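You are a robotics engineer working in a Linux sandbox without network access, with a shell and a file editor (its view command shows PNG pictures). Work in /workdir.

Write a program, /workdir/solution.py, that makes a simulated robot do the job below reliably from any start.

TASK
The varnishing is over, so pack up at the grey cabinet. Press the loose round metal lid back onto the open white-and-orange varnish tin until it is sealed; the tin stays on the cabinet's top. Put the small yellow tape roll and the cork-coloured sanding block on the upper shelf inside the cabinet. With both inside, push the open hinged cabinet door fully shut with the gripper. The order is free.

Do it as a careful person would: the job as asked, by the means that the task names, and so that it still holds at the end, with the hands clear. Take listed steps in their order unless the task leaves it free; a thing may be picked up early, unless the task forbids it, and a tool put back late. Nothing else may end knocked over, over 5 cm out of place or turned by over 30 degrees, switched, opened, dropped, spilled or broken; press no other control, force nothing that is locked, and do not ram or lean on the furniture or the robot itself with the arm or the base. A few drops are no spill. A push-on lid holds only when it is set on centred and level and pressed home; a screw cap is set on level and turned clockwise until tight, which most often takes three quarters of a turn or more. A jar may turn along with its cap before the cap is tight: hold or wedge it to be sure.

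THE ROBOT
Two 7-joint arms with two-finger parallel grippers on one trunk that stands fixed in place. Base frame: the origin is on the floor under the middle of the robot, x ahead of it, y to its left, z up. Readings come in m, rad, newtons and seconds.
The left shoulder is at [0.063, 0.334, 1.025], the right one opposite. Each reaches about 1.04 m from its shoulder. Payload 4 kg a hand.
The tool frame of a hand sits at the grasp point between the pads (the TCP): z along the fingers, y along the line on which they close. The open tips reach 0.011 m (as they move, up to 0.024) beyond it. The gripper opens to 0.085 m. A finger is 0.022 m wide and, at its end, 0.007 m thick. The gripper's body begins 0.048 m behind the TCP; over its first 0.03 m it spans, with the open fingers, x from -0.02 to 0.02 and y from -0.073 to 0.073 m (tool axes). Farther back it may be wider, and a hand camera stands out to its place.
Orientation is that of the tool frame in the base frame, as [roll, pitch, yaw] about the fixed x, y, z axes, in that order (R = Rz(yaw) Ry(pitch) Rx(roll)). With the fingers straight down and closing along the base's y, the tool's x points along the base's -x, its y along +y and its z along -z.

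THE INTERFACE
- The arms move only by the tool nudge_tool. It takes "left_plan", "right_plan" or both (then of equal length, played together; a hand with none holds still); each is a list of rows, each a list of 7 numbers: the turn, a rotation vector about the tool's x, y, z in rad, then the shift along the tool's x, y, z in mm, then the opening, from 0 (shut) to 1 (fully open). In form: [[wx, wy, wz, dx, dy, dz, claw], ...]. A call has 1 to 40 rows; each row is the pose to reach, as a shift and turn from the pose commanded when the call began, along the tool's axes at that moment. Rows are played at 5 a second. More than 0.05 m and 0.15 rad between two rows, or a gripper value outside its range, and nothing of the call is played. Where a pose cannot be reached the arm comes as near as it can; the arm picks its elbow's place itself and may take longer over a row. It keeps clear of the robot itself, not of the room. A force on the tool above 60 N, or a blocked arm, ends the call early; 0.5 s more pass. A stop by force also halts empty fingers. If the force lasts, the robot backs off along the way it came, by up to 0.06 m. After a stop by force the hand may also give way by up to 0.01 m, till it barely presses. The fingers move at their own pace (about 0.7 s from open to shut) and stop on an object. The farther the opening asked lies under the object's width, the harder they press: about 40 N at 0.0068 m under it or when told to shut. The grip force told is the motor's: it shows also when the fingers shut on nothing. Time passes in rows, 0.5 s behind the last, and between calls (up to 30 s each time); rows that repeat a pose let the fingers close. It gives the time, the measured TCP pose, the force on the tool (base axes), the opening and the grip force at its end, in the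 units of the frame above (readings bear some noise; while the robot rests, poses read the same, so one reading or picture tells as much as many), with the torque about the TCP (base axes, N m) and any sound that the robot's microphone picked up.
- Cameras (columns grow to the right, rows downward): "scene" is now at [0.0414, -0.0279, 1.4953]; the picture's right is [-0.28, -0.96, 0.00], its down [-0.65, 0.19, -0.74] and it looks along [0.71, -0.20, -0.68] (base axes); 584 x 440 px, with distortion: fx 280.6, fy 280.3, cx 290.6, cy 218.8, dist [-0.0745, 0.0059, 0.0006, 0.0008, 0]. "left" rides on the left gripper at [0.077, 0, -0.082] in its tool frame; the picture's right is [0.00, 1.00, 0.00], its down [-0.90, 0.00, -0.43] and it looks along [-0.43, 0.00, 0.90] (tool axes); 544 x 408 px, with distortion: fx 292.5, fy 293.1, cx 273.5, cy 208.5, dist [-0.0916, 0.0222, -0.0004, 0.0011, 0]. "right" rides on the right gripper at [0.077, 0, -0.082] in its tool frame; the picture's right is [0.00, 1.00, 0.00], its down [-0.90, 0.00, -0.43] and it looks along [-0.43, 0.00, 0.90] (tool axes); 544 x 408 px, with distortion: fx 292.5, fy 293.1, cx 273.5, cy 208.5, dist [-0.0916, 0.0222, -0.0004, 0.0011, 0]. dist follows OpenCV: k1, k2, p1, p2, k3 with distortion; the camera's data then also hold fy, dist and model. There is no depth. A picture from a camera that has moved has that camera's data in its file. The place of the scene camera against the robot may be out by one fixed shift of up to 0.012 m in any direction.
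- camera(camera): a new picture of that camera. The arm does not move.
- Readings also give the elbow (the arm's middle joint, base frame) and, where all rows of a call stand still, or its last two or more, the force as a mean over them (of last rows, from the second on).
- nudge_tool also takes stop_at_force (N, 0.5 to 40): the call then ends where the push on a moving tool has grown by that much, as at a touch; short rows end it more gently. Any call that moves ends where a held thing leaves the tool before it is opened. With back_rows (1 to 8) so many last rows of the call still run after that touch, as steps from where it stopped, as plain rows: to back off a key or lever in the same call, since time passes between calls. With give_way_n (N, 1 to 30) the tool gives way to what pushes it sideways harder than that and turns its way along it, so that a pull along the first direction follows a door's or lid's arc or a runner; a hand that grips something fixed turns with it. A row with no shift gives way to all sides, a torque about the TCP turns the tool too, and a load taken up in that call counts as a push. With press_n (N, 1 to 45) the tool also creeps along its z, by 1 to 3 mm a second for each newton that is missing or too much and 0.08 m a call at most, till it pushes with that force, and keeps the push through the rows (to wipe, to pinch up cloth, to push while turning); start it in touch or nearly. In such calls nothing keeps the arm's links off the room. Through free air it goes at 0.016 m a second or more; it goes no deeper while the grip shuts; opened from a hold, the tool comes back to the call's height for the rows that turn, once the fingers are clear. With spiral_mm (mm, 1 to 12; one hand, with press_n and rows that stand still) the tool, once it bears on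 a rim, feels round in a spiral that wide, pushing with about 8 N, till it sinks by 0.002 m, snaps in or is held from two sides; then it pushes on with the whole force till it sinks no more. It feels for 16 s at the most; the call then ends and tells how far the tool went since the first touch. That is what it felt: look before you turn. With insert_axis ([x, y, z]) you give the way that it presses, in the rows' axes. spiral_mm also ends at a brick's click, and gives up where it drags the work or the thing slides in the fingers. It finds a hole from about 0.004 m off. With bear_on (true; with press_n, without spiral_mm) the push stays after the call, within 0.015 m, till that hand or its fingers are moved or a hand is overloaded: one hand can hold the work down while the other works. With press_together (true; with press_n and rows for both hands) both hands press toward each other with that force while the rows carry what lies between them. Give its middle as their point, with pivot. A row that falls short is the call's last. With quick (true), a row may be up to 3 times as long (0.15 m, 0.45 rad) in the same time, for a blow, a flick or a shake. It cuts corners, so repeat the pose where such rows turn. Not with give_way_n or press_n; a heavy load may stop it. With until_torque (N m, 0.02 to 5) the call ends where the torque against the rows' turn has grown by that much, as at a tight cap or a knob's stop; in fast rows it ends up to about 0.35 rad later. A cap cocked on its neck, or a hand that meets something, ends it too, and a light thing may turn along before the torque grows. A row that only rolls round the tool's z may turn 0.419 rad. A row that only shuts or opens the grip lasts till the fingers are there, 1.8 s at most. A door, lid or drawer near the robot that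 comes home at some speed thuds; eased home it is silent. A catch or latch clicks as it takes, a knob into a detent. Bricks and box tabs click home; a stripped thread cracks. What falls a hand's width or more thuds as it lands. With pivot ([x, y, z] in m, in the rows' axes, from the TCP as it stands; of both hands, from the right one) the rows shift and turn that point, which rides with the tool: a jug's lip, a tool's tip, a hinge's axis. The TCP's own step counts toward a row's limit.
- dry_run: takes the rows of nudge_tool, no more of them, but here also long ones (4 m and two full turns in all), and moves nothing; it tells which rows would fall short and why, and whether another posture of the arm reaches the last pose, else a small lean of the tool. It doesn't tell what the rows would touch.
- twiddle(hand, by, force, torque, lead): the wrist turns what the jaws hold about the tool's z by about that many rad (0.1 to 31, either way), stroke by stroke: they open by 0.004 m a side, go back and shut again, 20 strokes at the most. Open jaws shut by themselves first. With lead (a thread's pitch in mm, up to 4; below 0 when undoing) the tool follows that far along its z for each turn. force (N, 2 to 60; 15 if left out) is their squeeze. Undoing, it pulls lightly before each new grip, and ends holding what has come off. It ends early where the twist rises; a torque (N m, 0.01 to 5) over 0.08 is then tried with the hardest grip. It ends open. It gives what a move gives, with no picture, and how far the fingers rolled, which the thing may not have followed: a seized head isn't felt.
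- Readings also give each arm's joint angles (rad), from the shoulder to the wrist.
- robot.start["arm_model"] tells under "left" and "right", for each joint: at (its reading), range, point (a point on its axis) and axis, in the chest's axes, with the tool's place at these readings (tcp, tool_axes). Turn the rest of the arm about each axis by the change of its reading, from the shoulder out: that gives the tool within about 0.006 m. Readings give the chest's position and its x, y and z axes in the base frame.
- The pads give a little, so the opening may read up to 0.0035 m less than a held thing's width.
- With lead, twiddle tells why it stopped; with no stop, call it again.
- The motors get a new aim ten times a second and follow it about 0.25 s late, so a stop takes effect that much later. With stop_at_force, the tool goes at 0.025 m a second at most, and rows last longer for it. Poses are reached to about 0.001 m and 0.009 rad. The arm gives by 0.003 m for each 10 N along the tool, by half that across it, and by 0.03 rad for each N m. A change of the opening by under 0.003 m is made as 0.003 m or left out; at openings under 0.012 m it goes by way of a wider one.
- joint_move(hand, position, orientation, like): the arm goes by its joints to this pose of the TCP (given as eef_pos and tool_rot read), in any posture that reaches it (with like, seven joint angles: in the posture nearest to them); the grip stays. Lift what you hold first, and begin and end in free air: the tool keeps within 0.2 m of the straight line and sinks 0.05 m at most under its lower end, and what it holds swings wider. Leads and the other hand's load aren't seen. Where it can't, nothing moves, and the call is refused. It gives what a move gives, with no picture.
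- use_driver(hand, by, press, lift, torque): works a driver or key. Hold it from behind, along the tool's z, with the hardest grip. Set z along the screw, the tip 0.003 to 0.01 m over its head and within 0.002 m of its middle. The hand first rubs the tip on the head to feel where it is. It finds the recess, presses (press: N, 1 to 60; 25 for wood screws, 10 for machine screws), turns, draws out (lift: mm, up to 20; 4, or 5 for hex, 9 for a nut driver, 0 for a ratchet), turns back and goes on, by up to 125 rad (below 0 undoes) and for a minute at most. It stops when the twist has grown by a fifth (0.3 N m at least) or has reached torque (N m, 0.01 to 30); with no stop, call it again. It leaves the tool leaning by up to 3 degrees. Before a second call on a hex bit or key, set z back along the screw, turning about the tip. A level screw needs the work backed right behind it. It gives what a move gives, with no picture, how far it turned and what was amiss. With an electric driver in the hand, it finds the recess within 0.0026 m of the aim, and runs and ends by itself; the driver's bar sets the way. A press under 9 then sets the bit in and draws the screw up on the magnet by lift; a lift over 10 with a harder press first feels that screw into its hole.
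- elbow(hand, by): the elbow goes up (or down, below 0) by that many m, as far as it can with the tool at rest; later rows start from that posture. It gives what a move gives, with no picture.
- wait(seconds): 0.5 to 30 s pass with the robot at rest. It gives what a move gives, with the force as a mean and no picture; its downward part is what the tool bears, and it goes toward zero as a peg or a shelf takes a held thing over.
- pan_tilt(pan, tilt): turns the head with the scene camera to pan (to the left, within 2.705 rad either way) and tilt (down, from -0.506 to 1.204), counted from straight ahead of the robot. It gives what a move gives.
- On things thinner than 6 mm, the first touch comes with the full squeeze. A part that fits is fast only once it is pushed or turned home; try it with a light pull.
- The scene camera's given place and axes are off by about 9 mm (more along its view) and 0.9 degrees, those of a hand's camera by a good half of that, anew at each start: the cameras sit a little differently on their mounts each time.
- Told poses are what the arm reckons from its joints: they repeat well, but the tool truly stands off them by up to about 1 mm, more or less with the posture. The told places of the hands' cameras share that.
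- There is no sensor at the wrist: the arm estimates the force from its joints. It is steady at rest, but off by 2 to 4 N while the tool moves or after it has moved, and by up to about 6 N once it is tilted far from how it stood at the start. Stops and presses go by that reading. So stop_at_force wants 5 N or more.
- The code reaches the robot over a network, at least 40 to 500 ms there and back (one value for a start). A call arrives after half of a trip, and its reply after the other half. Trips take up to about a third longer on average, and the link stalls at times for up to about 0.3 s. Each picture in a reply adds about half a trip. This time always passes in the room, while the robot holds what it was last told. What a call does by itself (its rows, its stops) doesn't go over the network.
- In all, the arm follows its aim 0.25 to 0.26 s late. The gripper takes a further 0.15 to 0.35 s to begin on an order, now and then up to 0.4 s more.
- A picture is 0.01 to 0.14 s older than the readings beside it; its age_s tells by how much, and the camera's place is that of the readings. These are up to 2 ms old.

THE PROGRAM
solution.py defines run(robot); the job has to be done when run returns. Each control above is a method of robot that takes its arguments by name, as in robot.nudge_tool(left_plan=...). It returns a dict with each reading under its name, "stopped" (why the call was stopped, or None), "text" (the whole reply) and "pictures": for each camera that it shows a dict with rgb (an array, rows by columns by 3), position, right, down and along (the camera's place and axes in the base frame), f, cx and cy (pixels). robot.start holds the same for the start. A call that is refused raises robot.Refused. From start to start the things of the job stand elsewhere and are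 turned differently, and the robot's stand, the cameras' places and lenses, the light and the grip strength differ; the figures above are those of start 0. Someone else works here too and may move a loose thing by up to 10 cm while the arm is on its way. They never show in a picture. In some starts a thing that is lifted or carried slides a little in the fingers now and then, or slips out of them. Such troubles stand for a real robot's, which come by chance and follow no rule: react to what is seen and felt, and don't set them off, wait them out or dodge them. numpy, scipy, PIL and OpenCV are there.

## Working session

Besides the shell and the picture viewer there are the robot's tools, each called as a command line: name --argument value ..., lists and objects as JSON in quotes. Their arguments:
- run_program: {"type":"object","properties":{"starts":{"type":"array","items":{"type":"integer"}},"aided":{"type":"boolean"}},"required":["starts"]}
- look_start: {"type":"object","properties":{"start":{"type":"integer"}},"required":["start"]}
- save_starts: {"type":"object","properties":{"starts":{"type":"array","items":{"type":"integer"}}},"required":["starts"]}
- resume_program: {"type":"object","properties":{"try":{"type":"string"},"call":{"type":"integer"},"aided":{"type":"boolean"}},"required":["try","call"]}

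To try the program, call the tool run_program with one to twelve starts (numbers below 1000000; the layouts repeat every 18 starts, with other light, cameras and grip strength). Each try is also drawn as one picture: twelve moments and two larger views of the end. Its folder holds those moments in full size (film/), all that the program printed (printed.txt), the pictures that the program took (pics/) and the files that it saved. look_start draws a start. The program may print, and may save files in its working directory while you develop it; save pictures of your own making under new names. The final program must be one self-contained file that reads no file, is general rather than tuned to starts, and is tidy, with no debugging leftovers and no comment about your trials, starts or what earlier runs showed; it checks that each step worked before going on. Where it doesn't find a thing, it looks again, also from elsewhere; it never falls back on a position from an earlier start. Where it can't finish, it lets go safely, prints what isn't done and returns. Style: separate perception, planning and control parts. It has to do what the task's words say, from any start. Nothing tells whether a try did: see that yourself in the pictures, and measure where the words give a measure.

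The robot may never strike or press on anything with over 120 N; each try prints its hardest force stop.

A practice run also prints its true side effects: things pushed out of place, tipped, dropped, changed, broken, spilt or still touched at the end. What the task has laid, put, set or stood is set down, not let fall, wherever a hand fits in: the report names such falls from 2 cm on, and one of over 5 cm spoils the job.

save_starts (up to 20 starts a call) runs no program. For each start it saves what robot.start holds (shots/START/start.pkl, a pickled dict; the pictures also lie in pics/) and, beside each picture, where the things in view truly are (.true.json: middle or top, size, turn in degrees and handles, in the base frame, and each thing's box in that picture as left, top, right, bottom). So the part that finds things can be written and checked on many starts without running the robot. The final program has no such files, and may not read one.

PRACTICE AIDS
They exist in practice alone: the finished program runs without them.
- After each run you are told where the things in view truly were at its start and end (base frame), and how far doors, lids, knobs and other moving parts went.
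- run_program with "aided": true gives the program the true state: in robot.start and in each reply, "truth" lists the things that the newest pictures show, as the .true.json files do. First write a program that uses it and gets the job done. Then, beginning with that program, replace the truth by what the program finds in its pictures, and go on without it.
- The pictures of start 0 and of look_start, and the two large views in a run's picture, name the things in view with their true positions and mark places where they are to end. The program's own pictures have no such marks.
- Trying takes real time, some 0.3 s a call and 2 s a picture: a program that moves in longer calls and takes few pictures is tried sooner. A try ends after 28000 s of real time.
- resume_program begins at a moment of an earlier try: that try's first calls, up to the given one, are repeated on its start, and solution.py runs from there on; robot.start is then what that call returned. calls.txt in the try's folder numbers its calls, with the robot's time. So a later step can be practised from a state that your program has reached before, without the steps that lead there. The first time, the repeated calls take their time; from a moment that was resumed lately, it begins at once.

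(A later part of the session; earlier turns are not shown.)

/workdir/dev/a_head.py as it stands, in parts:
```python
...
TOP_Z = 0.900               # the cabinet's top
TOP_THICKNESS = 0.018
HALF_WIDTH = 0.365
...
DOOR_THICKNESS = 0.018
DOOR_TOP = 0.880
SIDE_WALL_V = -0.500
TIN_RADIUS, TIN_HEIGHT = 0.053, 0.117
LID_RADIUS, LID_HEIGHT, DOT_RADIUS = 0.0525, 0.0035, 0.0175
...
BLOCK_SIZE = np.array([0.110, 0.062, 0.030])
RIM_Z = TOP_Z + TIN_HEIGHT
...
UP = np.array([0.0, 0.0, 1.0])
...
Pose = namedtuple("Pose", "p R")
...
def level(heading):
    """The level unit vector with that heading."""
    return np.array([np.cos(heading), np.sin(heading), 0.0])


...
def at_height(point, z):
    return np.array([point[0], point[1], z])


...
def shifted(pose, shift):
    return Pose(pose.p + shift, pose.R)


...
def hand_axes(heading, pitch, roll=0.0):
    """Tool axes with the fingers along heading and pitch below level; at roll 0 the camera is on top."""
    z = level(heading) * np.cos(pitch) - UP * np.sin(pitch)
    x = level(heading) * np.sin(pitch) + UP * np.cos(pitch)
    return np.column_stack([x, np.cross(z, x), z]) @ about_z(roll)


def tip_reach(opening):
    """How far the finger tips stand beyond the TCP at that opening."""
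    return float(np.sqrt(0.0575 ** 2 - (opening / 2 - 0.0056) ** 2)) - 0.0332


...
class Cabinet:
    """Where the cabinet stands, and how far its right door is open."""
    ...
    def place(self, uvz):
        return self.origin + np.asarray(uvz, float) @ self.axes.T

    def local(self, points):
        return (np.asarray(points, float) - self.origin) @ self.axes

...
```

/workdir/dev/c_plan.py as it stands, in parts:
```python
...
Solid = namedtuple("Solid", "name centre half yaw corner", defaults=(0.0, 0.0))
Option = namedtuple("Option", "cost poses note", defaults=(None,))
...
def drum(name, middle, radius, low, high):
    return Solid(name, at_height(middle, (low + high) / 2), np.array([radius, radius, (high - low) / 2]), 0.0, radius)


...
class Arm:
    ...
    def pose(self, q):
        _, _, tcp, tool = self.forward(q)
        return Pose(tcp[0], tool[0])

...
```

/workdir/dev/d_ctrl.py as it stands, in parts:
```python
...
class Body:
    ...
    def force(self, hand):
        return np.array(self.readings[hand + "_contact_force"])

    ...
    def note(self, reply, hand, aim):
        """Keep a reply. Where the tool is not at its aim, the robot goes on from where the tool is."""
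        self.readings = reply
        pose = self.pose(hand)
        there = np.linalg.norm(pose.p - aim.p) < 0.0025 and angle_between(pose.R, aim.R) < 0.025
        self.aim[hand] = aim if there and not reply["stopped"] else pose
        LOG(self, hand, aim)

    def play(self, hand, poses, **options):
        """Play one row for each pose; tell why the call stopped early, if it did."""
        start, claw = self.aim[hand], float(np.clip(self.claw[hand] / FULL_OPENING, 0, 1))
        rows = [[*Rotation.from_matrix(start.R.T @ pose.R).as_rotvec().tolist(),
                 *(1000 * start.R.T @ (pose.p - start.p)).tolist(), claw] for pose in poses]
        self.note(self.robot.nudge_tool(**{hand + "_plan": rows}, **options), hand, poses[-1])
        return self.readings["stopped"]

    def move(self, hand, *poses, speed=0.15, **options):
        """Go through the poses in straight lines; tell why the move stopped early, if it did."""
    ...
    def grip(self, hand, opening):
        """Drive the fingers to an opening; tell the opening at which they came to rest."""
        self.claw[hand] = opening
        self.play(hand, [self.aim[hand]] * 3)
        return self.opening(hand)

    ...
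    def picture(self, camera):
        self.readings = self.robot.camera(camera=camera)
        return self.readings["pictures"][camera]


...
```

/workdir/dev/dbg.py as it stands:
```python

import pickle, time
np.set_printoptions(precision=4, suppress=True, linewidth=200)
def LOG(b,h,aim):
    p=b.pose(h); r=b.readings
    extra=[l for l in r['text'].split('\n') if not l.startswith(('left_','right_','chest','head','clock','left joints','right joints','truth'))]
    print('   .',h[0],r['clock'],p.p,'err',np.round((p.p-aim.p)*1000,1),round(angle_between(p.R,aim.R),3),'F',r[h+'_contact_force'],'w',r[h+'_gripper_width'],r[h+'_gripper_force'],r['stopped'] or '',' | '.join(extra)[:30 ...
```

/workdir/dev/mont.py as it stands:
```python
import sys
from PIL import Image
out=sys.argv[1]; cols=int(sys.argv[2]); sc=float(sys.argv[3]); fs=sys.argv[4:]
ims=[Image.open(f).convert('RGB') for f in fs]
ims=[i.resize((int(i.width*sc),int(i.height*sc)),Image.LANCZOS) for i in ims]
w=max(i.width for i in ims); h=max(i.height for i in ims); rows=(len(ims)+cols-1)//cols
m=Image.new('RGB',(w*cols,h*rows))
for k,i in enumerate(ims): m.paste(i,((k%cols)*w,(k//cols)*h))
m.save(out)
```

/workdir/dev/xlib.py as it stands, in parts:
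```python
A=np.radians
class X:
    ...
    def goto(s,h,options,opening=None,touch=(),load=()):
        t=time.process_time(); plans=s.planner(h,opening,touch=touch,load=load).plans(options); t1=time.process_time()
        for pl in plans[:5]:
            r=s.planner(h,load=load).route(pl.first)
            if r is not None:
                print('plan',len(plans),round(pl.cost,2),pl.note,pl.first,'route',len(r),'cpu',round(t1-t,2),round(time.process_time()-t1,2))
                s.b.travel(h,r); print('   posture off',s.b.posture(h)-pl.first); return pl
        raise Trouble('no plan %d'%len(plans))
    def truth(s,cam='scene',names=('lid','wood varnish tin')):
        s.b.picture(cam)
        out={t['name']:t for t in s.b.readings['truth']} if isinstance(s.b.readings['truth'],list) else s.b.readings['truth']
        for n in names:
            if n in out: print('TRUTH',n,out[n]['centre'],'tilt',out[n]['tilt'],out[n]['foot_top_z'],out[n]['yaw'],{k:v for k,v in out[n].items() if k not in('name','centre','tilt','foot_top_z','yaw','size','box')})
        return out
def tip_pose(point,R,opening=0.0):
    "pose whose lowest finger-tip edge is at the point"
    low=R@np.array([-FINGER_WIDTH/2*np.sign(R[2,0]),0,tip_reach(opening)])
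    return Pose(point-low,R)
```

```bash
cd /workdir/dev; sed -i "s/r\['stopped'\] or '',' | '.join(extra)\[:300\]/' | '.join(extra).replace(\"the commanded pose now lies on the row's line, as far along as the tool got\",'').replace('the force on the tool changed by as much as was asked','force')[:300]/" dbg.py
cat > e3.py <<'E'
def run(robot):
    cab=Cabinet(*(np.array([0.705,-0.142,0])+0.349*level(A(135)))[:2],A(45),A(100))
    lid=np.array([0.44,0.211,0.9]); tin=np.array([0.653,0.077,0.9])
    th=[drum('tin',tin,0.053,0.9,1.017),drum('tape',(0.57,0.219),0.031,0.9,0.92),Solid('block',np.array([0.398,0.34,0.915]),BLOCK_SIZE/2,A(-43)),Solid('back',cab.place([0.33,0,0.94]),np.array([0.11,0.36,0.045]),cab.yaw)]
    x=X(robot,cab,th); b=x.b; h='right'
    x.goto('left',[Option(0,[Pose(np.array([0.2,0.5,1.2]),hand_axes(A(d),A(90)))]) for d in range(0,360,30)])
    b.grip(h,0)
    R=hand_axes(cab.yaw,A(75))
    pl=x.goto(h,[Option(0,[tip_pose(lid+UP*0.06,R),tip_pose(lid,R)])],touch=('top',))
    pt=lid+cab.inward*0.015
    b.move(h,tip_pose(pt+UP*0.012,R))
    b.move(h,tip_pose(pt-UP*0.01,R),speed=0.01,stop_at_force=6)
    a=shifted(b.aim[h],-UP*0.003); b.move(h,a)
    b.move(h,shifted(a,-cab.inward*0.036),speed=0.02)
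    b.move(h,shifted(b.aim[h],UP*0.06))
    t=x.truth('right'); lid=np.array(t['lid']['centre']); print('lid local',cab.local(lid))
    b.grip(h,0.04)
    depth=0.015
    opts=[]
    for d in (-20,-10,0,10,20):
      for roll in(90,-90):
        H=cab.yaw+A(d); R=hand_axes(H,0,A(roll))
        g=Pose(at_height(lid,0.9025)-level(H)*(LID_RADIUS-depth+tip_reach(0)),R)
        opts.append(Option(abs(d)/40,[shifted(g,-level(H)*0.05),g,shifted(g,UP*0.15)],(d,roll)))
    pl=x.goto(h,opts,touch=('top','left half'))
    b.picture(h)
    b.move(h,pl.poses[1],speed=0.05); b.picture(h); b.picture('scene')
    b.grip(h,0); b.picture(h); x.truth('scene')
    b.move(h,shifted(pl.poses[1],UP*0.03),speed=0.05); x.truth('scene'); b.picture(h)
    b.move(h,pl.poses[2]); x.truth('scene')
    load=[(0,0,0.06,0.01),(0.04,0,0.06,0.012),(-0.04,0,0.06,0.012),(0,0,0.1,0.012)]
    opts=[]
    for d in range(-60,61,15):
        H=cab.yaw+A(d); R=hand_axes(H,0,A(pl.note[1]))
        g=Pose(at_height(tin,RIM_Z+0.002)-level(H)*(TIN_RADIUS+0.003+tip_reach(0)),R)
        opts.append(Option(0,[shifted(g,UP*0.035),g,shifted(g,-level(H)*0.04)],d))
    pl=x.goto(h,opts,touch=('tin',),load=load,opening=0.03)
    x.truth('scene'); b.picture(h)
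    b.move(h,shifted(pl.poses[1],UP*0.001),speed=0.03); x.truth('scene'); b.picture(h)
    b.grip(h,0.03); x.truth('scene'); b.picture(h)
    b.move(h,pl.poses[2],speed=0.05); x.truth('scene'); b.picture(h)
E
cat a_head.py c_plan.py d_ctrl.py dbg.py xlib.py e3.py > ../solution.py
```

```text
(no output)
```

run_program --starts '[2]' --aided true

```text
start 2: the program crashed; ended at 44 s after 25 calls; force stops 0; side effects: varnish/cap is still touched; picture: runs/006_start2/film.png
truly, at the start (base frame, m): wood varnish tin middle [0.653, 0.077, 0.958], turned 8.0 degrees; insulating tape middle [0.57, 0.219, 0.909], turned 132.0 degrees; top grey cabinet shelf top [0.626, 0.272, 0.482], turned -45.0 degrees; sanding block middle [0.398, 0.34, 0.915], turned -43.0 degrees; right grey cabinet door middle [0.598, -0.28, 0.47], turned to 100.0 degrees (shut 0.0, open 105.0); lid middle [0.44, 0.211, 0.902], turned -45.0 degrees; dustpan middle [0.539, 0.479, 0.932], turned -45.0 degrees
truly, at the end (base frame, m): wood varnish tin middle [0.653, 0.077, 0.958], turned 8.0 degrees; insulating tape middle [0.57, 0.219, 0.909], turned 132.0 degrees; sanding block middle [0.398, 0.34, 0.915], turned -43.0 degrees; right grey cabinet door middle [0.598, -0.28, 0.47], turned to 100.0 degrees (shut 0.0, open 105.0); lid middle [0.434, 0.202, 1.053], turned -45.0 degrees; dustpan middle [0.539, 0.479, 0.932], turned -45.0 degrees
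truly, parts that move: right grey cabinet door turns from 0 (shut) to 105 (open) degrees: 100 at the start, 100 to 100 on the way, 100 at the end; left grey cabinet door turns from 0 (shut) to 105 (open) degrees: 0 at the start, 0 to 0 on the way, 0 at the end
d [0.426, 0.197, 0.902] tilt 0 [0.9, 0.903] -45.0 {}
TRUTH wood varnish tin [0.653, 0.077, 0.958] tilt 0 [0.9, 1.017] 8.0 {}
lid local [0.0424 0.088  0.902 ]
   . r 23.9 [0.4284 0.1996 0.9837] err [-0.1  0.1  0.2] 0.002 F [0.5, 0.0, 0.4] w 0.04 0.0 
plan 14 1.89 (-10, -90) [ 1.3432  1.1544 -0.1866  2.3081  2.2858  1.9074 -1.6898] route 2 cpu 0.07 0.15
   . r 27.1 [ 0.4507 -0.0558  0.9748] err [ 0.  -0.3 -0.1] 0.006 F [-1.4, 2.2, 0.4] w 0.04 0.2 
   . r 29.8 [ 0.4803 -0.1482  1.1132] err [-0.2 -0.1  0.1] 0.003 F [-0.3, 0.7, -0.2] w 0.04 0.1 
   . r 34.0 [0.3349 0.1332 0.9021] err [ 0.3  0.2 -0.4] 0.007 F [-1.4, 0.6, 1.9] w 0.04 0.0 
   posture off [ 0.0408 -0.0024  0.0486 -0.0041 -0.0208 -0.0344 -0.0362]
   . r 36.3 [0.3718 0.1584 0.8999] err [-3.8 -3.3 -2.6] 0.008 F [-9.2, -8.6, -0.1] w 0.0413 1.9 
   . r 39.2 [0.3699 0.1571 0.9018] err [-1.9 -1.3  1.9] 0.01 F [-14.7, -13.7, 2.1] w 0.0035 26.2 
TRUTH lid [0.427, 0.198, 0.903] tilt 1 [0.9, 0.906] -44.0 {}
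TRUTH wood varnish tin [0.653, 0.077, 0.958] tilt 0 [0.9, 1.017] 8.0 {}
   . r 41.4 [0.381  0.1661 0.9338] err [5.4 4.4 1.3] 0.011 F [-1.0, 1.2, -0.2] w 0.0035 26.4 
TRUTH lid [0.438, 0.205, 0.935] tilt 2 [0.931, 0.938] -45.0 {}
TRUTH wood varnish tin [0.653, 0.077, 0.958] tilt 0 [0.9, 1.017] 8.0 {}
   . r 43.8 [0.3764 0.1614 1.0524] err [ 0.8 -0.3 -0.1] 0.008 F [-1.9, 1.1, 0.2] w 0.0035 26.5 
TRUTH lid [0.434, 0.202, 1.053] tilt 1 [1.05, 1.056] -45.0 {}
TRUTH wood varnish tin [0.653, 0.077, 0.958] tilt 0 [0.9, 1.017] 8.0 {}
Traceback (most recent call last):
  File "solution.py", line 561, in run
    pl=x.goto(h,opts,touch=('tin',),load=load,opening=0.03)
  File "solution.py", line 508, in goto
    t=time.process_time(); plans=s.planner(h,opening,touch=touch,load=load).plans(options); t1=time.process_time()
                                 ~~~~~~~~~^^^^^^^^^^^^^^^^^^^^^^^^^^^^^^^^^
  File "solution.py", line 506, in planner
    return Planner(s.b.arms[h],s.b.posture(h),s.b.balls(o),furniture(s.cab)+s.things,s.b.opening(h) if opening is None else opening,**kw)
                               ~~~~~~~~~~~^^^
  File "solution.py", line 418, in posture
    return np.array(self.readings[hand + "_joint angles"])
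                    ~~~~~~~~~~~~~^^^^^^^^^^^^^^^^^^^^^^^^
KeyError: 'right_joint angles'
```

```bash
cd /workdir; d=$(ls -d runs/* | tail -1); grep -v "TRUTH wood" $d/printed.txt | cut -c1-220; ls $d/pics/*.png | xargs -n1 basename | tr '\n' ' '
```

```text
plan 53 0.53 None [-0.7167 -0.21    0.1191  1.5447  0.0255  1.8054  2.41  ] route 1 cpu 0.04 0.0
   . l 2.6 [0.199  0.5001 1.2002] err [-1.   0.1  0.2] 0.003 F [-0.3, -1.5, 0.0] w 0.0851 0.0 
   posture off [ 0.0097 -0.003   0.0079  0.0013  0.0025 -0.0004 -0.001 ]
   . r 4.7 [ 0.3635 -0.0975  1.2048] err [0. 0. 0.] 0.002 F [-0.7, -0.4, 0.4] w 0.0 16.9 
plan 9 0.88 None [ 1.1256  0.7262  0.3207  1.0389 -0.1964  1.1449 -0.0662] route 1 cpu 0.02 0.01
   . r 13.0 [0.4431 0.214  0.9859] err [-0.  -0.1 -0.2] 0.004 F [-0.5, 0.0, 1.5] w 0.0 17.4 
   posture off [ 0.0124 -0.0022  0.0233  0.0081 -0.0186 -0.0069  0.0122]
   . r 14.1 [0.4546 0.2246 0.938 ] err [ 0.9 -0.1 -0.1] 0.002 F [-2.3, 0.2, 2.0] w 0.0 16.6 
   . r 16.6 [0.4535 0.225  0.9297] err [-0.2  0.3 13.6] 0.002 F [-0.7, -0.1, 2.8] w 0.0 20.9 stopped in row 9 (right hand): force; 
   . r 17.6 [0.4536 0.2251 0.9296] err [0.1 0.1 2.9] 0.001 F [-1.2, -0.5, 5.5] w 0.0 21.1 
   . r 20.3 [0.4304 0.2007 0.9295] err [2.4 1.2 2.8] 0.01 F [1.7, 3.0, 6.7] w 0.0 20.7 
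   . r 21.6 [0.4285 0.1995 0.9835] err [-1.9 -1.2 -6. ] 0.01 F [0.5, 0.1, 0.2] w 0.0 17.1 
TRUTH lid [0.426, 0.197, 0.902] tilt 0 [0.9, 0.903] -45.0 {}
lid local [0.0424 0.088  0.902 ]
   . r 23.9 [0.4284 0.1996 0.9837] err [-0.1  0.1  0.2] 0.002 F [0.5, 0.0, 0.4] w 0.04 0.0 
plan 14 1.89 (-10, -90) [ 1.3432  1.1544 -0.1866  2.3081  2.2858  1.9074 -1.6898] route 2 cpu 0.07 0.15
   . r 27.1 [ 0.4507 -0.0558  0.9748] err [ 0.  -0.3 -0.1] 0.006 F [-1.4, 2.2, 0.4] w 0.04 0.2 
   . r 29.8 [ 0.4803 -0.1482  1.1132] err [-0.2 -0.1  0.1] 0.003 F [-0.3, 0.7, -0.2] w 0.04 0.1 
   . r 34.0 [0.3349 0.1332 0.9021] err [ 0.3  0.2 -0.4] 0.007 F [-1.4, 0.6, 1.9] w 0.04 0.0 
   posture off [ 0.0408 -0.0024  0.0486 -0.0041 -0.0208 -0.0344 -0.0362]
   . r 36.3 [0.3718 0.1584 0.8999] err [-3.8 -3.3 -2.6] 0.008 F [-9.2, -8.6, -0.1] w 0.0413 1.9 
   . r 39.2 [0.3699 0.1571 0.9018] err [-1.9 -1.3  1.9] 0.01 F [-14.7, -13.7, 2.1] w 0.0035 26.2 
TRUTH lid [0.427, 0.198, 0.903] tilt 1 [0.9, 0.906] -44.0 {}
   . r 41.4 [0.381  0.1661 0.9338] err [5.4 4.4 1.3] 0.011 F [-1.0, 1.2, -0.2] w 0.0035 26.4 
TRUTH lid [0.438, 0.205, 0.935] tilt 2 [0.931, 0.938] -45.0 {}
   . r 43.8 [0.3764 0.1614 1.0524] err [ 0.8 -0.3 -0.1] 0.008 F [-1.9, 1.1, 0.2] w 0.0035 26.5 
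TRUTH lid [0.434, 0.202, 1.053] tilt 1 [1.05, 1.056] -45.0 {}
Traceback (most recent call last):
  File "solution.py", line 561, in run
    pl=x.goto(h,opts,touch=('tin',),load=load,opening=0.03)
  File "solution.py", line 508, in goto
    t=time.process_time(); plans=s.planner(h,opening,touch=touch,load=load).plans(options); t1=time.process_time()
                                 ~~~~~~~~~^^^^^^^^^^^^^^^^^^^^^^^^^^^^^^^^^
  File "solution.py", line 506, in planner
    return Planner(s.b.arms[h],s.b.posture(h),s.b.balls(o),furniture(s.cab)+s.things,s.b.opening(h) if opening is None else opening,**kw)
                               ~~~~~~~~~~~^^^
  File "solution.py", line 418, in posture
    return np.array(self.readings[hand + "_joint angles"])
                    ~~~~~~~~~~~~~^^^^^^^^^^^^^^^^^^^^^^^^
KeyError: 'right_joint angles'
000_left.png 000_right.png 000_scene.png 011_right.png 018_right.png 020_right.png 021_scene.png 023_right.png 024_scene.png 026_scene.png 027_right.png 029_scene.png 
```

```bash
cd /workdir; d=$(ls -d runs/* | tail -1); python3 dev/mont.py /tmp/m.png 3 0.9 $d/pics/{011_right,018_right,020_right,023_right,027_right,029_scene}.png
```

```text
(no output)
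```

View /tmp/m.png

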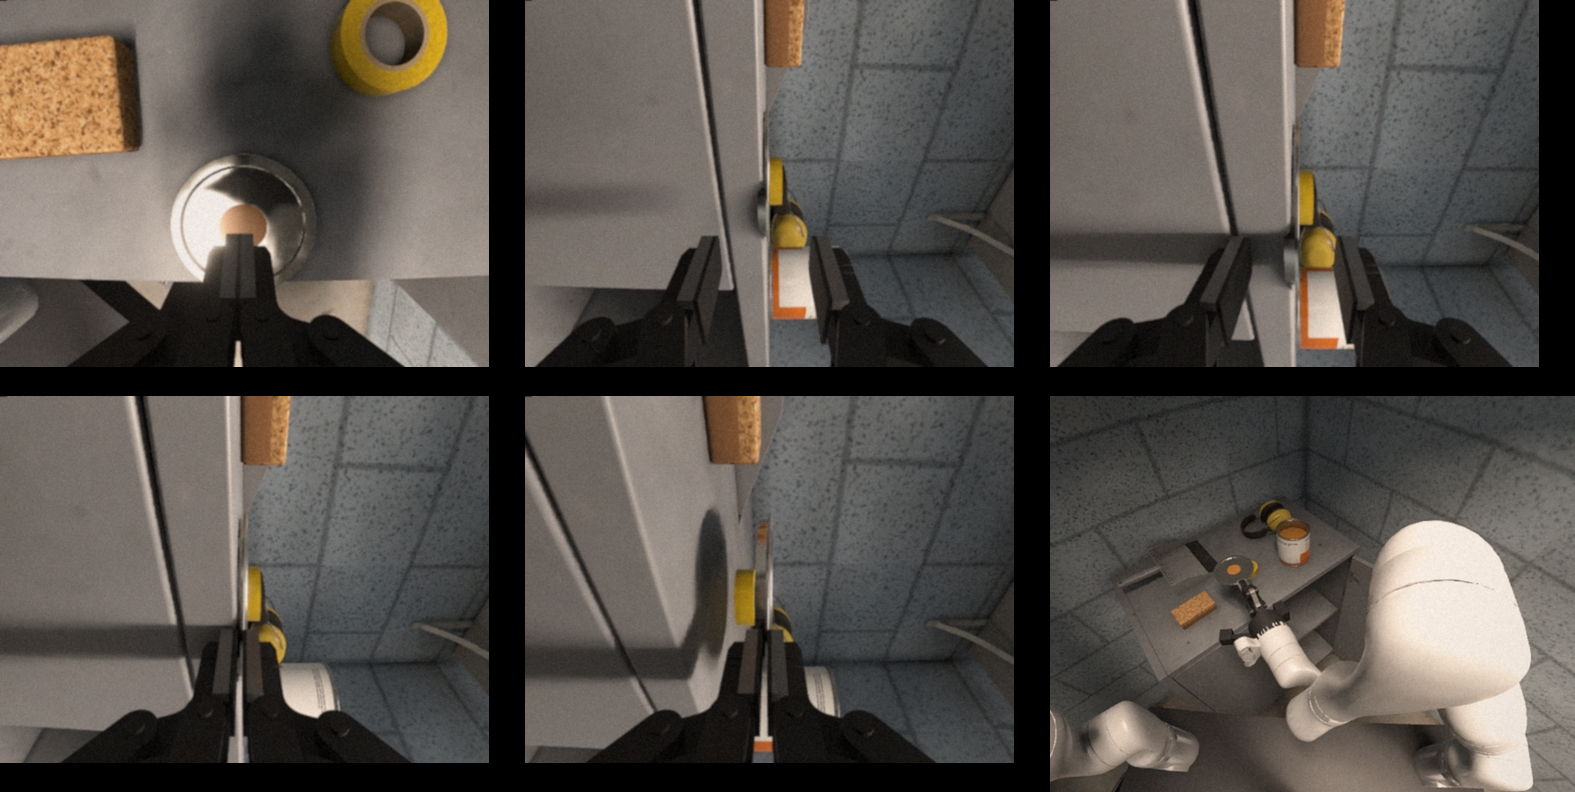

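```bash
cd /workdir/dev; python3 - <<'E'
s=open('d_ctrl.py').read()
s=s.replace('''        self.readings = self.robot.camera(camera=camera)
        return self.readings["pictures"][camera]''','''        reply = self.robot.camera(camera=camera)
        self.truth = reply.get("truth")
        return reply["pictures"][camera]''')
s=s.replace('''        self.aim[hand] = aim if there and not reply["stopped"] else pose''','''        pressing = np.linalg.norm(self.force(hand)) > 4.5
        self.aim[hand] = aim if (there or pressing) and not reply["stopped"] else pose''')
open('d_ctrl.py','w').write(s)
s=open('xlib.py').read()
s=s.replace("out={t['name']:t for t in s.b.readings['truth']} if isinstance(s.b.readings['truth'],list) else s.b.readings['truth']","out={t['name']:t for t in s.b.truth}")
open('xlib.py','w').write(s)
s=open('a_head.py').read()
s=s.replace("TOP_THICKNESS = 0.018","TOP_THICKNESS = 0.040").replace("DOOR_TOP = 0.880","DOOR_TOP = 0.870")
open('a_head.py','w').write(s)
E
cat > e3.py <<'E'
def run(robot):
    cab=Cabinet(*(np.array([0.705,-0.142,0])+0.349*level(A(135)))[:2],A(45),A(100))
    lid=np.array([0.44,0.211,0.9]); tin=np.array([0.653,0.077,0.9])
    th=[drum('tin',tin,0.053,0.9,1.017),drum('tape',(0.57,0.219),0.031,0.9,0.92),Solid('block',np.array([0.398,0.34,0.915]),BLOCK_SIZE/2,A(-43)),Solid('back',cab.place([0.33,0,0.94]),np.array([0.11,0.36,0.045]),cab.yaw)]
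    x=X(robot,cab,th); b=x.b; h='right'
    x.goto('left',[Option(0,[Pose(np.array([0.2,0.5,1.2]),hand_axes(A(d),A(90)))]) for d in range(0,360,30)])
    w=0.04
    b.grip(h,w)
    R=hand_axes(cab.yaw,A(70))
    back=np.sqrt(LID_RADIUS**2-(w/2)**2)
    p0=lid+cab.inward*(back+0.008)+UP*0.001; p1=lid+cab.inward*(back-0.035)+UP*0.001
    pl=x.goto(h,[Option(0,[tip_pose(p0+UP*0.06,R,w),tip_pose(p0,R,w),tip_pose(p1,R,w)])],touch=('top','tape'))
    b.move(h,tip_pose(p0+UP*0.012,R,w))
    b.move(h,tip_pose(p0-UP*0.01,R,w),speed=0.01,stop_at_force=5)
    print('touch z',b.pose(h).p[2]-pl.poses[1].p[2]+0.001)
    b.move(h,pl.poses[1]); b.move(h,pl.poses[2],speed=0.03)
    b.move(h,shifted(b.aim[h],UP*0.06+cab.inward*0.01))
    t=x.truth('right'); lid=np.array(t['lid']['centre']); print('lid local',cab.local(lid))
    depth=0.016
    opts=[]
    for d in (-20,-10,0,10,20):
      for roll in(90,-90):
        H=cab.yaw+A(d); R=hand_axes(H,0,A(roll))
        g=Pose(at_height(lid,0.9025)-level(H)*(LID_RADIUS-depth+tip_reach(0)),R)
        opts.append(Option(abs(d)/40,[shifted(g,-level(H)*0.05),g,shifted(g,UP*0.15)],(d,roll)))
    pl=x.goto(h,opts,touch=('top','left half'))
    b.move(h,pl.poses[1],speed=0.05)
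    b.grip(h,0); x.truth('scene')
    b.move(h,shifted(pl.poses[1],UP*0.03),speed=0.05); x.truth('scene')
    b.move(h,pl.poses[2]); x.truth('scene')
    load=[(0,0,0.06,0.01),(0.04,0,0.06,0.012),(-0.04,0,0.06,0.012),(0,0,0.1,0.012)]
    opts=[]
    for d in range(-60,61,15):
        H=cab.yaw+A(d); R=hand_axes(H,0,A(pl.note[1]))
        g=Pose(at_height(tin,RIM_Z+0.002)-level(H)*(TIN_RADIUS+0.003+tip_reach(0)),R)
        opts.append(Option(0,[shifted(g,UP*0.035),g,shifted(g,-level(H)*0.04)],H))
    pl=x.goto(h,opts,touch=('tin',),load=load,opening=0.03); H=pl.note
    x.truth('scene'); b.picture(h)
    b.move(h,shifted(pl.poses[1],UP*0.001),speed=0.03); x.truth('scene'); b.picture(h)
    b.grip(h,0.03); x.truth('scene'); b.picture(h)
    b.move(h,pl.poses[2],speed=0.05); x.truth('scene'); b.picture(h)
    w=0.06; b.grip(h,w)
    R=hand_axes(H,A(15))
    touch=np.sqrt(TIN_RADIUS**2-(w/2)**2)
    tipc=lambda d: Pose(at_height(tin,RIM_Z+0.002)-level(H)*d-R[:,2]*tip_reach(w),R)
    pl=x.goto(h,[Option(0,[tipc(touch+0.05),tipc(touch)])],touch=('tin',))
    x.truth(h)
    for d in (0.012,0.006,0.003,0.001,0.0,-0.001,-0.002):
        b.move(h,tipc(touch+d),speed=0.02); print('d',d); x.truth(h)
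    b.move(h,tipc(touch+0.03),speed=0.05); x.truth(h)
E
cat a_head.py c_plan.py d_ctrl.py dbg.py xlib.py e3.py > ../solution.py
```

```text
(no output)
```

run_program --starts '[2]' --aided true

```text
start 2: the program ran to its end; ended at 69 s after 49 calls; force stops 0; side effects: none; picture: runs/007_start2/film.png
truly, at the start (base frame, m): wood varnish tin middle [0.653, 0.077, 0.958], turned 8.0 degrees; insulating tape middle [0.57, 0.219, 0.909], turned 132.0 degrees; top grey cabinet shelf top [0.626, 0.272, 0.482], turned -45.0 degrees; sanding block middle [0.398, 0.34, 0.915], turned -43.0 degrees; right grey cabinet door middle [0.598, -0.28, 0.47], turned to 100.0 degrees (shut 0.0, open 105.0); lid middle [0.44, 0.211, 0.902], turned -45.0 degrees; dustpan middle [0.539, 0.479, 0.932], turned -45.0 degrees
truly, at the end (base frame, m): wood varnish tin middle [0.653, 0.077, 0.958], turned 8.0 degrees; insulating tape middle [0.57, 0.219, 0.909], turned 132.0 degrees; sanding block middle [0.398, 0.34, 0.915], turned -43.0 degrees; right grey cabinet door middle [0.598, -0.28, 0.47], turned to 100.0 degrees (shut 0.0, open 105.0); lid middle [0.653, 0.076, 1.019], turned -70.0 degrees; ear defenders middle [0.8, 0.204, 0.941], turned 35.0 degrees; dustpan middle [0.539, 0.479, 0.932], turned -45.0 degrees
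truly, parts that move: right grey cabinet door turns from 0 (shut) to 105 (open) degrees: 100 at the start, 100 to 100 on the way, 100 at the end; left grey cabinet door turns from 0 (shut) to 105 (open) degrees: 0 at the start, 0 to 0 on the way, 0 at the end
1 
TRUTH lid [0.634, 0.072, 1.019] tilt 0 [1.017, 1.02] -69.0 {}
TRUTH wood varnish tin [0.653, 0.077, 0.958] tilt 0 [0.9, 1.017] 8.0 {}
   . r 50.8 [0.5376 0.0458 1.0193] err [ 0.5 -0.1  0.3] 0.004 F [-0.9, 1.5, 2.0] w 0.06 0.0 
plan 3 0.42 None [ 0.7638  0.5716 -0.3083  2.1223  2.2414  1.1091 -2.6549] route 1 cpu 0.02 0.01
   . r 55.0 [0.5446 0.0481 1.0243] err [-0.3  0.1  0.4] 0.003 F [-1.9, 0.9, 0.9] w 0.06 0.1 
   posture off [-0.0338  0.0074 -0.0497 -0.0013 -0.0054  0.0219  0.0179]
TRUTH lid [0.634, 0.072, 1.019] tilt 0 [1.017, 1.02] -69.0 {}
TRUTH wood varnish tin [0.653, 0.077, 0.958] tilt 0 [0.9, 1.017] 8.0 {}
   . r 58.2 [0.5819 0.0578 1.0238] err [ 0.3 -0.1 -0.1] 0.002 F [-1.9, 1.2, 1.0] w 0.06 0.0 
d 0.012
TRUTH lid [0.64, 0.073, 1.019] tilt 0 [1.017, 1.021] -70.0 {}
TRUTH wood varnish tin [0.653, 0.077, 0.958] tilt 0 [0.9, 1.017] 8.0 {}
   . r 59.6 [0.5879 0.0587 1.0239] err [ 0.5 -0.7  0. ] 0.004 F [-1.7, 1.1, 2.0] w 0.06 0.1 
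d 0.006
TRUTH lid [0.646, 0.074, 1.019] tilt 0 [1.017, 1.02] -70.0 {}
TRUTH wood varnish tin [0.653, 0.077, 0.958] tilt 0 [0.9, 1.017] 8.0 {}
   . r 60.9 [0.5906 0.06   1.024 ] err [ 0.3 -0.2  0.1] 0.003 F [-1.4, 0.9, 1.9] w 0.06 0.1 
d 0.003
TRUTH lid [0.649, 0.075, 1.019] tilt 0 [1.017, 1.02] -70.0 {}
TRUTH wood varnish tin [0.653, 0.077, 0.958] tilt 0 [0.9, 1.017] 8.0 {}
   . r 62.4 [0.5918 0.0602 1.0243] err [-0.4 -0.5  0.4] 0.003 F [-0.5, 0.3, 1.0] w 0.06 0.0 
d 0.001
TRUTH lid [0.65, 0.075, 1.019] tilt 0 [1.017, 1.021] -70.0 {}
TRUTH wood varnish tin [0.653, 0.077, 0.958] tilt 0 [0.9, 1.017] 8.0 {}
   . r 63.7 [0.593  0.0605 1.0244] err [-0.2 -0.5  0.5] 0.003 F [-1.3, 0.7, 0.7] w 0.06 0.1 
d 0.0
TRUTH lid [0.651, 0.075, 1.019] tilt 0 [1.017, 1.02] -70.0 {}
TRUTH wood varnish tin [0.653, 0.077, 0.958] tilt 0 [0.9, 1.017] 8.0 {}
   . r 65.0 [0.594  0.0605 1.024 ] err [-0.2 -0.7  0.1] 0.003 F [-1.8, 0.6, 1.0] w 0.06 0.1 
d -0.001
TRUTH lid [0.652, 0.075, 1.019] tilt 0 [1.017, 1.021] -70.0 {}
TRUTH wood varnish tin [0.653, 0.077, 0.958] tilt 0 [0.9, 1.017] 8.0 {}
   . r 66.2 [0.5948 0.0618 1.0243] err [-0.3  0.3  0.4] 0.005 F [-2.9, -0.1, 1.4] w 0.06 0.4 
d -0.002
TRUTH lid [0.653, 0.076, 1.019] tilt 0 [1.017, 1.02] -70.0 {}
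TRUTH wood varnish tin [0.653, 0.077, 0.958] tilt 0 [0.9, 1.017] 8.0 {}
   . r 68.1 [0.5643 0.0532 1.0244] err [ 0.1 -0.   0.5] 0.003 F [0.1, 2.2, 1.9] w 0.06 0.1 
TRUTH lid [0.653, 0.076, 1.019] tilt 0 [1.017, 1.02] -70.0 {}
TRUTH wood varnish tin [0.653, 0.077, 0.958] tilt 0 [0.9, 1.017] 8.0 {}
```

```bash
cd /workdir; d=$(ls -d runs/* | tail -1); grep -v "TRUTH wood varnish tin \[0.653, 0.077, 0.958\] tilt 0" $d/printed.txt | cut -c1-180 | sed -n 8,200p; ls $d/pics/*.png | xargs -n1 basename | tr '\n' ' '
```

```text
   . r 13.9 [0.4817 0.2532 0.9379] err [-0.2  0.3  0. ] 0.003 F [-0.7, 0.1, 0.9] w 0.04 0.0 
   . r 16.6 [0.4817 0.2526 0.9252] err [-0.2 -0.3  9.3] 0.005 F [-0.3, 0.4, 2.6] w 0.0403 0.0 stopped in row 10 (right hand): force; 
touch z 0.00032507035651307883
   . r 17.6 [0.4818 0.2537 0.9259] err [-0.1  0.8  0. ] 0.009 F [-0.3, -0.6, 1.0] w 0.04 0.0 
   . r 19.9 [0.4515 0.2233 0.9254] err [ 0.   0.8 -0.5] 0.009 F [0.1, 0.4, 0.6] w 0.04 0.1 
   . r 21.2 [0.4584 0.2295 0.9848] err [-0.1 -0.  -1.1] 0.007 F [-0.1, 0.9, 1.0] w 0.04 0.1 
TRUTH lid [0.415, 0.187, 0.902] tilt 0 [0.9, 0.903] -49.0 {}
lid local [0.0276 0.0887 0.902 ]
plan 4 2.03 (-10, -90) [ 1.3652  1.1675 -0.2     2.337   2.2462  1.94   -1.7241] route 2 cpu 0.06 0.21
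   . r 26.4 [ 0.5241 -0.0027  1.0841] err [ 0.2 -0.  -0.2] 0.005 F [0.2, 2.0, 0.7] w 0.04 0.2 
   . r 30.8 [0.3239 0.1241 0.9021] err [-0.6  0.5 -0.4] 0.002 F [-0.4, 2.0, 1.1] w 0.04 0.1 
   posture off [ 0.0518 -0.0105  0.06   -0.     -0.0212 -0.052  -0.0409]
   . r 32.5 [0.3657 0.1522 0.9028] err [ 0.3 -0.1  0.3] 0.003 F [-1.6, 1.2, 0.8] w 0.04 0.1 
   . r 34.6 [0.3655 0.152  0.9027] err [ 0.1 -0.3  0.2] 0.001 F [-1.5, 1.4, 0.9] w 0.0035 26.8 
TRUTH lid [0.415, 0.187, 0.902] tilt 0 [0.9, 0.905] -49.0 {}
   . r 36.5 [0.3655 0.1518 0.9321] err [ 0.1 -0.5 -0.4] 0.003 F [-1.4, 1.3, 0.3] w 0.0035 25.7 
TRUTH lid [0.415, 0.187, 0.932] tilt 0 [0.93, 0.934] -49.0 {}
   . r 38.4 [0.3653 0.1521 1.0525] err [-0.1 -0.2  0. ] 0.003 F [-1.5, 0.8, 0.6] w 0.0035 26.5 
TRUTH lid [0.414, 0.187, 1.052] tilt 0 [1.05, 1.054] -49.0 {}
plan 36 0.13 0.26179938779914946 [ 1.055   0.6899  0.1422  2.1064  2.4162  1.2455 -1.4107] route 1 cpu 0.06 0.0
   . r 40.8 [0.5764 0.056  1.0534] err [ 0.7 -0.3 -0.6] 0.004 F [-0.4, 0.5, 1.0] w 0.0035 26.5 
   posture off [-0.018   0.0031 -0.0252 -0.0034 -0.0042  0.0125  0.0107]
TRUTH lid [0.634, 0.072, 1.053] tilt 0 [1.051, 1.055] -69.0 {}
   . r 43.5 [0.5761 0.0563 1.0198] err [ 0.4  0.  -0.2] 0.003 F [-1.1, 1.7, 3.6] w 0.0035 26.3 
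TRUTH lid [0.634, 0.072, 1.019] tilt 0 [1.018, 1.021] -69.0 {}
   . r 45.9 [0.576  0.0563 1.0201] err [0.3 0.  0.1] 0.003 F [-1.0, 1.7, 3.7] w 0.0301 0.2 
TRUTH lid [0.634, 0.072, 1.019] tilt 0 [1.017, 1.02] -69.0 {}
   . r 48.3 [0.5373 0.0458 1.0196] err [ 0.2 -0.1  0.6] 0.003 F [-0.8, 1.6, 2.0] w 0.0301 0.1 
TRUTH lid [0.634, 0.072, 1.019] tilt 0 [1.017, 1.02] -69.0 {}
   . r 50.8 [0.5376 0.0458 1.0193] err [ 0.5 -0.1  0.3] 0.004 F [-0.9, 1.5, 2.0] w 0.06 0.0 
plan 3 0.42 None [ 0.7638  0.5716 -0.3083  2.1223  2.2414  1.1091 -2.6549] route 1 cpu 0.02 0.01
   . r 55.0 [0.5446 0.0481 1.0243] err [-0.3  0.1  0.4] 0.003 F [-1.9, 0.9, 0.9] w 0.06 0.1 
   posture off [-0.0338  0.0074 -0.0497 -0.0013 -0.0054  0.0219  0.0179]
TRUTH lid [0.634, 0.072, 1.019] tilt 0 [1.017, 1.02] -69.0 {}
   . r 58.2 [0.5819 0.0578 1.0238] err [ 0.3 -0.1 -0.1] 0.002 F [-1.9, 1.2, 1.0] w 0.06 0.0 
d 0.012
TRUTH lid [0.64, 0.073, 1.019] tilt 0 [1.017, 1.021] -70.0 {}
   . r 59.6 [0.5879 0.0587 1.0239] err [ 0.5 -0.7  0. ] 0.004 F [-1.7, 1.1, 2.0] w 0.06 0.1 
d 0.006
TRUTH lid [0.646, 0.074, 1.019] tilt 0 [1.017, 1.02] -70.0 {}
   . r 60.9 [0.5906 0.06   1.024 ] err [ 0.3 -0.2  0.1] 0.003 F [-1.4, 0.9, 1.9] w 0.06 0.1 
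d 0.003
TRUTH lid [0.649, 0.075, 1.019] tilt 0 [1.017, 1.02] -70.0 {}
   . r 62.4 [0.5918 0.0602 1.0243] err [-0.4 -0.5  0.4] 0.003 F [-0.5, 0.3, 1.0] w 0.06 0.0 
d 0.001
TRUTH lid [0.65, 0.075, 1.019] tilt 0 [1.017, 1.021] -70.0 {}
   . r 63.7 [0.593  0.0605 1.0244] err [-0.2 -0.5  0.5] 0.003 F [-1.3, 0.7, 0.7] w 0.06 0.1 
d 0.0
TRUTH lid [0.651, 0.075, 1.019] tilt 0 [1.017, 1.02] -70.0 {}
   . r 65.0 [0.594  0.0605 1.024 ] err [-0.2 -0.7  0.1] 0.003 F [-1.8, 0.6, 1.0] w 0.06 0.1 
d -0.001
TRUTH lid [0.652, 0.075, 1.019] tilt 0 [1.017, 1.021] -70.0 {}
   . r 66.2 [0.5948 0.0618 1.0243] err [-0.3  0.3  0.4] 0.005 F [-2.9, -0.1, 1.4] w 0.06 0.4 
d -0.002
TRUTH lid [0.653, 0.076, 1.019] tilt 0 [1.017, 1.02] -70.0 {}
   . r 68.1 [0.5643 0.0532 1.0244] err [ 0.1 -0.   0.5] 0.003 F [0.1, 2.2, 1.9] w 0.06 0.1 
TRUTH lid [0.653, 0.076, 1.019] tilt 0 [1.017, 1.02] -70.0 {}
000_left.png 000_right.png 000_scene.png 011_right.png 018_scene.png 020_scene.png 022_scene.png 024_scene.png 025_right.png 027_scene.png 028_right.png 030_scene.png 031_right.png 033_scene.png 034_right.png 038_right.png 040_right.png 042_right.png 045_right.png 047_right.png 049_right.png 051_right.png 054_right.png 056_right.png 
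```

```bash
cd /workdir/dev; cat > e4.py <<'E'
def run(robot):
    cab=Cabinet(*(np.array([0.705,-0.142,0])+0.349*level(A(135)))[:2],A(45),A(100))
    tin=np.array([0.653,0.077,0.9])
    th=[drum('tin',tin,0.053,0.9,1.021),Solid('back',cab.place([0.33,0,0.94]),np.array([0.11,0.36,0.045]),cab.yaw)]
    print(robot.start.keys())
    x=X(robot,cab,th); b=x.b; h='right'
    b.move(h,shifted(b.aim[h],UP*0.05)); b.grip(h,0)
    pt=at_height(tin,RIM_Z+0.0035)
    opts=[Option((90-p)/30,[tip_pose(pt+UP*0.04,hand_axes(A(35),A(p))),tip_pose(pt-UP*0.0,hand_axes(A(35),A(p)))],p) for p in (50,60,70,80)]
    pl=x.goto(h,opts,touch=('tin',)); b.picture(h)
    b.move(h,shifted(pl.poses[1],UP*0.002),speed=0.05)
    for d in range(2,17,2):
        b.play(h,[shifted(pl.poses[1],-UP*d/1000)]*3); b.aim[h]=shifted(pl.poses[1],-UP*d/1000); print('depth',d,[k for k in b.readings if 'sound' in k])
    x.truth(h)
    b.move(h,pl.poses[0],speed=0.05); x.truth(h)
    b.grip(h,0.06); b.picture(h)
E
cat a_head.py c_plan.py d_ctrl.py dbg.py xlib.py e4.py > ../solution.py; tail -3 ../runs/007_start2/calls.txt
```

```text
47 66.5 s camera
48 68.1 s nudge_tool
49 68.3 s camera
```

resume_program --try "runs/007_start2" --call 48 --aided true

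```text
start 2: the program ran to its end; ended at 97 s after 18 calls; force stops 0; side effects: none; picture: runs/008_start2/film.png
truly, at the start (base frame, m): wood varnish tin middle [0.653, 0.077, 0.958], turned 8.0 degrees; insulating tape middle [0.57, 0.219, 0.909], turned 132.0 degrees; top grey cabinet shelf top [0.626, 0.272, 0.482], turned -45.0 degrees; sanding block middle [0.398, 0.34, 0.915], turned -43.0 degrees; right grey cabinet door middle [0.598, -0.28, 0.47], turned to 100.0 degrees (shut 0.0, open 105.0); lid middle [0.44, 0.211, 0.902], turned -45.0 degrees; dustpan middle [0.539, 0.479, 0.932], turned -45.0 degrees
truly, at the end (base frame, m): wood varnish tin middle [0.653, 0.077, 0.958], turned 8.0 degrees; insulating tape middle [0.57, 0.219, 0.909], turned 132.0 degrees; sanding block middle [0.398, 0.34, 0.915], turned -43.0 degrees; right grey cabinet door middle [0.598, -0.28, 0.47], turned to 100.0 degrees (shut 0.0, open 105.0); lid middle [0.653, 0.076, 1.019], turned -70.0 degrees; ear defenders middle [0.8, 0.204, 0.941], turned 35.0 degrees; dustpan middle [0.539, 0.479, 0.932], turned -45.0 degrees
truly, parts that move: right grey cabinet door turns from 0 (shut) to 105 (open) degrees: 100 at the start, 100 to 100 on the way, 100 at the end; left grey cabinet door turns from 0 (shut) to 105 (open) degrees: 0 at the start, 0 to 0 on the way, 0 at the end
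dict_keys(['stopped', 'text', 'clock', 'left_eef_pos', 'left_tool_rot', 'left_contact_force', 'left_torque', 'left_gripper_width', 'left_gripper_force', 'left_joint angles', 'left_elbow', 'right_eef_pos', 'right_tool_rot', 'right_contact_force', 'right_torque', 'right_gripper_width', 'right_gripper_force', 'right_joint angles', 'right_elbow', "right joints allow a turn about the tool's z of", 'chest position', 'chest axes', 'head pan, tilt', 'truth', 'pictures', 'arm_model'])
   . r 70.0 [0.5644 0.0537 1.0737] err [ 0.2  0.3 -0.8] 0.002 F [-0.8, 1.0, 1.8] w 0.0 25.3 
   . r 71.3 [0.5644 0.0537 1.0737] err [ 0.2  0.3 -0.8] 0.002 F [-0.9, 1.0, 1.7] w 0.0 24.8 
plan 30 1.59 70 [ 0.4218  0.9033 -0.8073  0.5143  0.6951  1.5029 -0.1823] route 1 cpu 0.03 0.01
   . r 78.9 [0.6552 0.0781 1.0865] err [ 0.5 -0.1 -0.3] 0.003 F [-0.5, -0.5, -0.7] w 0.0 24.8 
   posture off [-0.0068  0.0117 -0.0517 -0.0083  0.0449  0.0121 -0.0057]
   . r 80.8 [0.6544 0.0779 1.0483] err [-0.3 -0.3 -0.5] 0.003 F [0.0, -0.3, 2.0] w 0.0 25.3 
   . r 82.2 [0.6543 0.0783 1.0471] err [-0.4  0.1  2.3] 0.004 F [0.1, 0.9, 5.5] w 0.0 21.1 
depth 2 []
   . r 83.5 [0.6542 0.0783 1.047 ] err [-0.5  0.1  4.2] 0.003 F [-0.1, 0.0, 7.5] w 0.0 21.4 
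depth 4 []
   . r 84.8 [0.6542 0.0783 1.0469] err [-0.5  0.1  6.1] 0.004 F [-0.1, -0.1, 9.5] w 0.0 20.8 
depth 6 []
   . r 86.2 [0.6541 0.0783 1.0468] err [-0.6  0.1  8. ] 0.007 F [0.1, 0.0, 11.7] w 0.0 20.5 
depth 8 []
   . r 87.5 [0.6541 0.0782 1.0468] err [-0.6 -0.  10. ] 0.009 F [0.1, 0.0, 13.9] w 0.0 20.6 
depth 10 []
   . r 89.0 [0.6541 0.0782 1.0467] err [-0.6 -0.  11.9] 0.009 F [-1.8, -1.1, 16.0] w 0.0 21.1 
depth 12 []
   . r 90.3 [0.654  0.0782 1.0467] err [-0.7 -0.  13.9] 0.012 F [-0.7, -0.9, 17.8] w 0.0 21.0 
depth 14 []
   . r 91.7 [0.654  0.0782 1.0467] err [-0.7 -0.  15.9] 0.012 F [-2.6, -1.8, 20.2] w 0.0 20.9 
depth 16 []
TRUTH lid [0.653, 0.076, 1.019] tilt 0 [1.017, 1.02] -70.0 {}
TRUTH wood varnish tin [0.653, 0.077, 0.958] tilt 0 [0.9, 1.017] 8.0 {}
   . r 94.0 [0.6542 0.0781 1.0861] err [-0.5 -0.1 -0.7] 0.003 F [-1.2, 1.3, 1.1] w 0.0 25.4 
TRUTH lid [0.653, 0.076, 1.019] tilt 0 [1.017, 1.02] -70.0 {}
TRUTH wood varnish tin [0.653, 0.077, 0.958] tilt 0 [0.9, 1.017] 8.0 {}
   . r 96.4 [0.6543 0.0781 1.0868] err [-0.4 -0.1 -0. ] 0.003 F [-1.3, 0.3, 0.6] w 0.06 0.1
```

```bash
cd /workdir/dev; cat > e4.py <<'E'
def run(robot):
    cab=Cabinet(*(np.array([0.705,-0.142,0])+0.349*level(A(135)))[:2],A(45),A(100))
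    tin=np.array([0.653,0.077,0.9])
    th=[drum('tin',tin,0.053,0.9,1.021),Solid('back',cab.place([0.33,0,0.94]),np.array([0.11,0.36,0.045]),cab.yaw)]
    x=X(robot,cab,th); b=x.b; h='right'
    b.move(h,shifted(b.aim[h],UP*0.05)); b.grip(h,0)
    pt=at_height(tin,RIM_Z+0.0035)
    opts=[Option((90-p)/30,[tip_pose(pt+UP*0.04,hand_axes(A(35),A(p))),tip_pose(pt-UP*0.0,hand_axes(A(35),A(p)))],p) for p in (50,60,70,80)]
    pl=x.goto(h,opts,touch=('tin',)); b.picture(h)
    b.move(h,shifted(pl.poses[1],UP*0.001),speed=0.05)
    down=(pl.poses[1].R.T@-UP).tolist()
    for f in (15,25,35,45):
        b.play(h,[b.aim[h]]*12,press_n=f,insert_axis=down); print('press',f,[k for k in b.readings if 'sound' in k])
    x.truth(h)
    b.move(h,shifted(b.aim[h],UP*0.06),speed=0.05); x.truth(h)
    b.grip(h,0.06); b.picture(h)
E
cat a_head.py c_plan.py d_ctrl.py dbg.py xlib.py e4.py > ../solution.py
```

```text
(no output)
```

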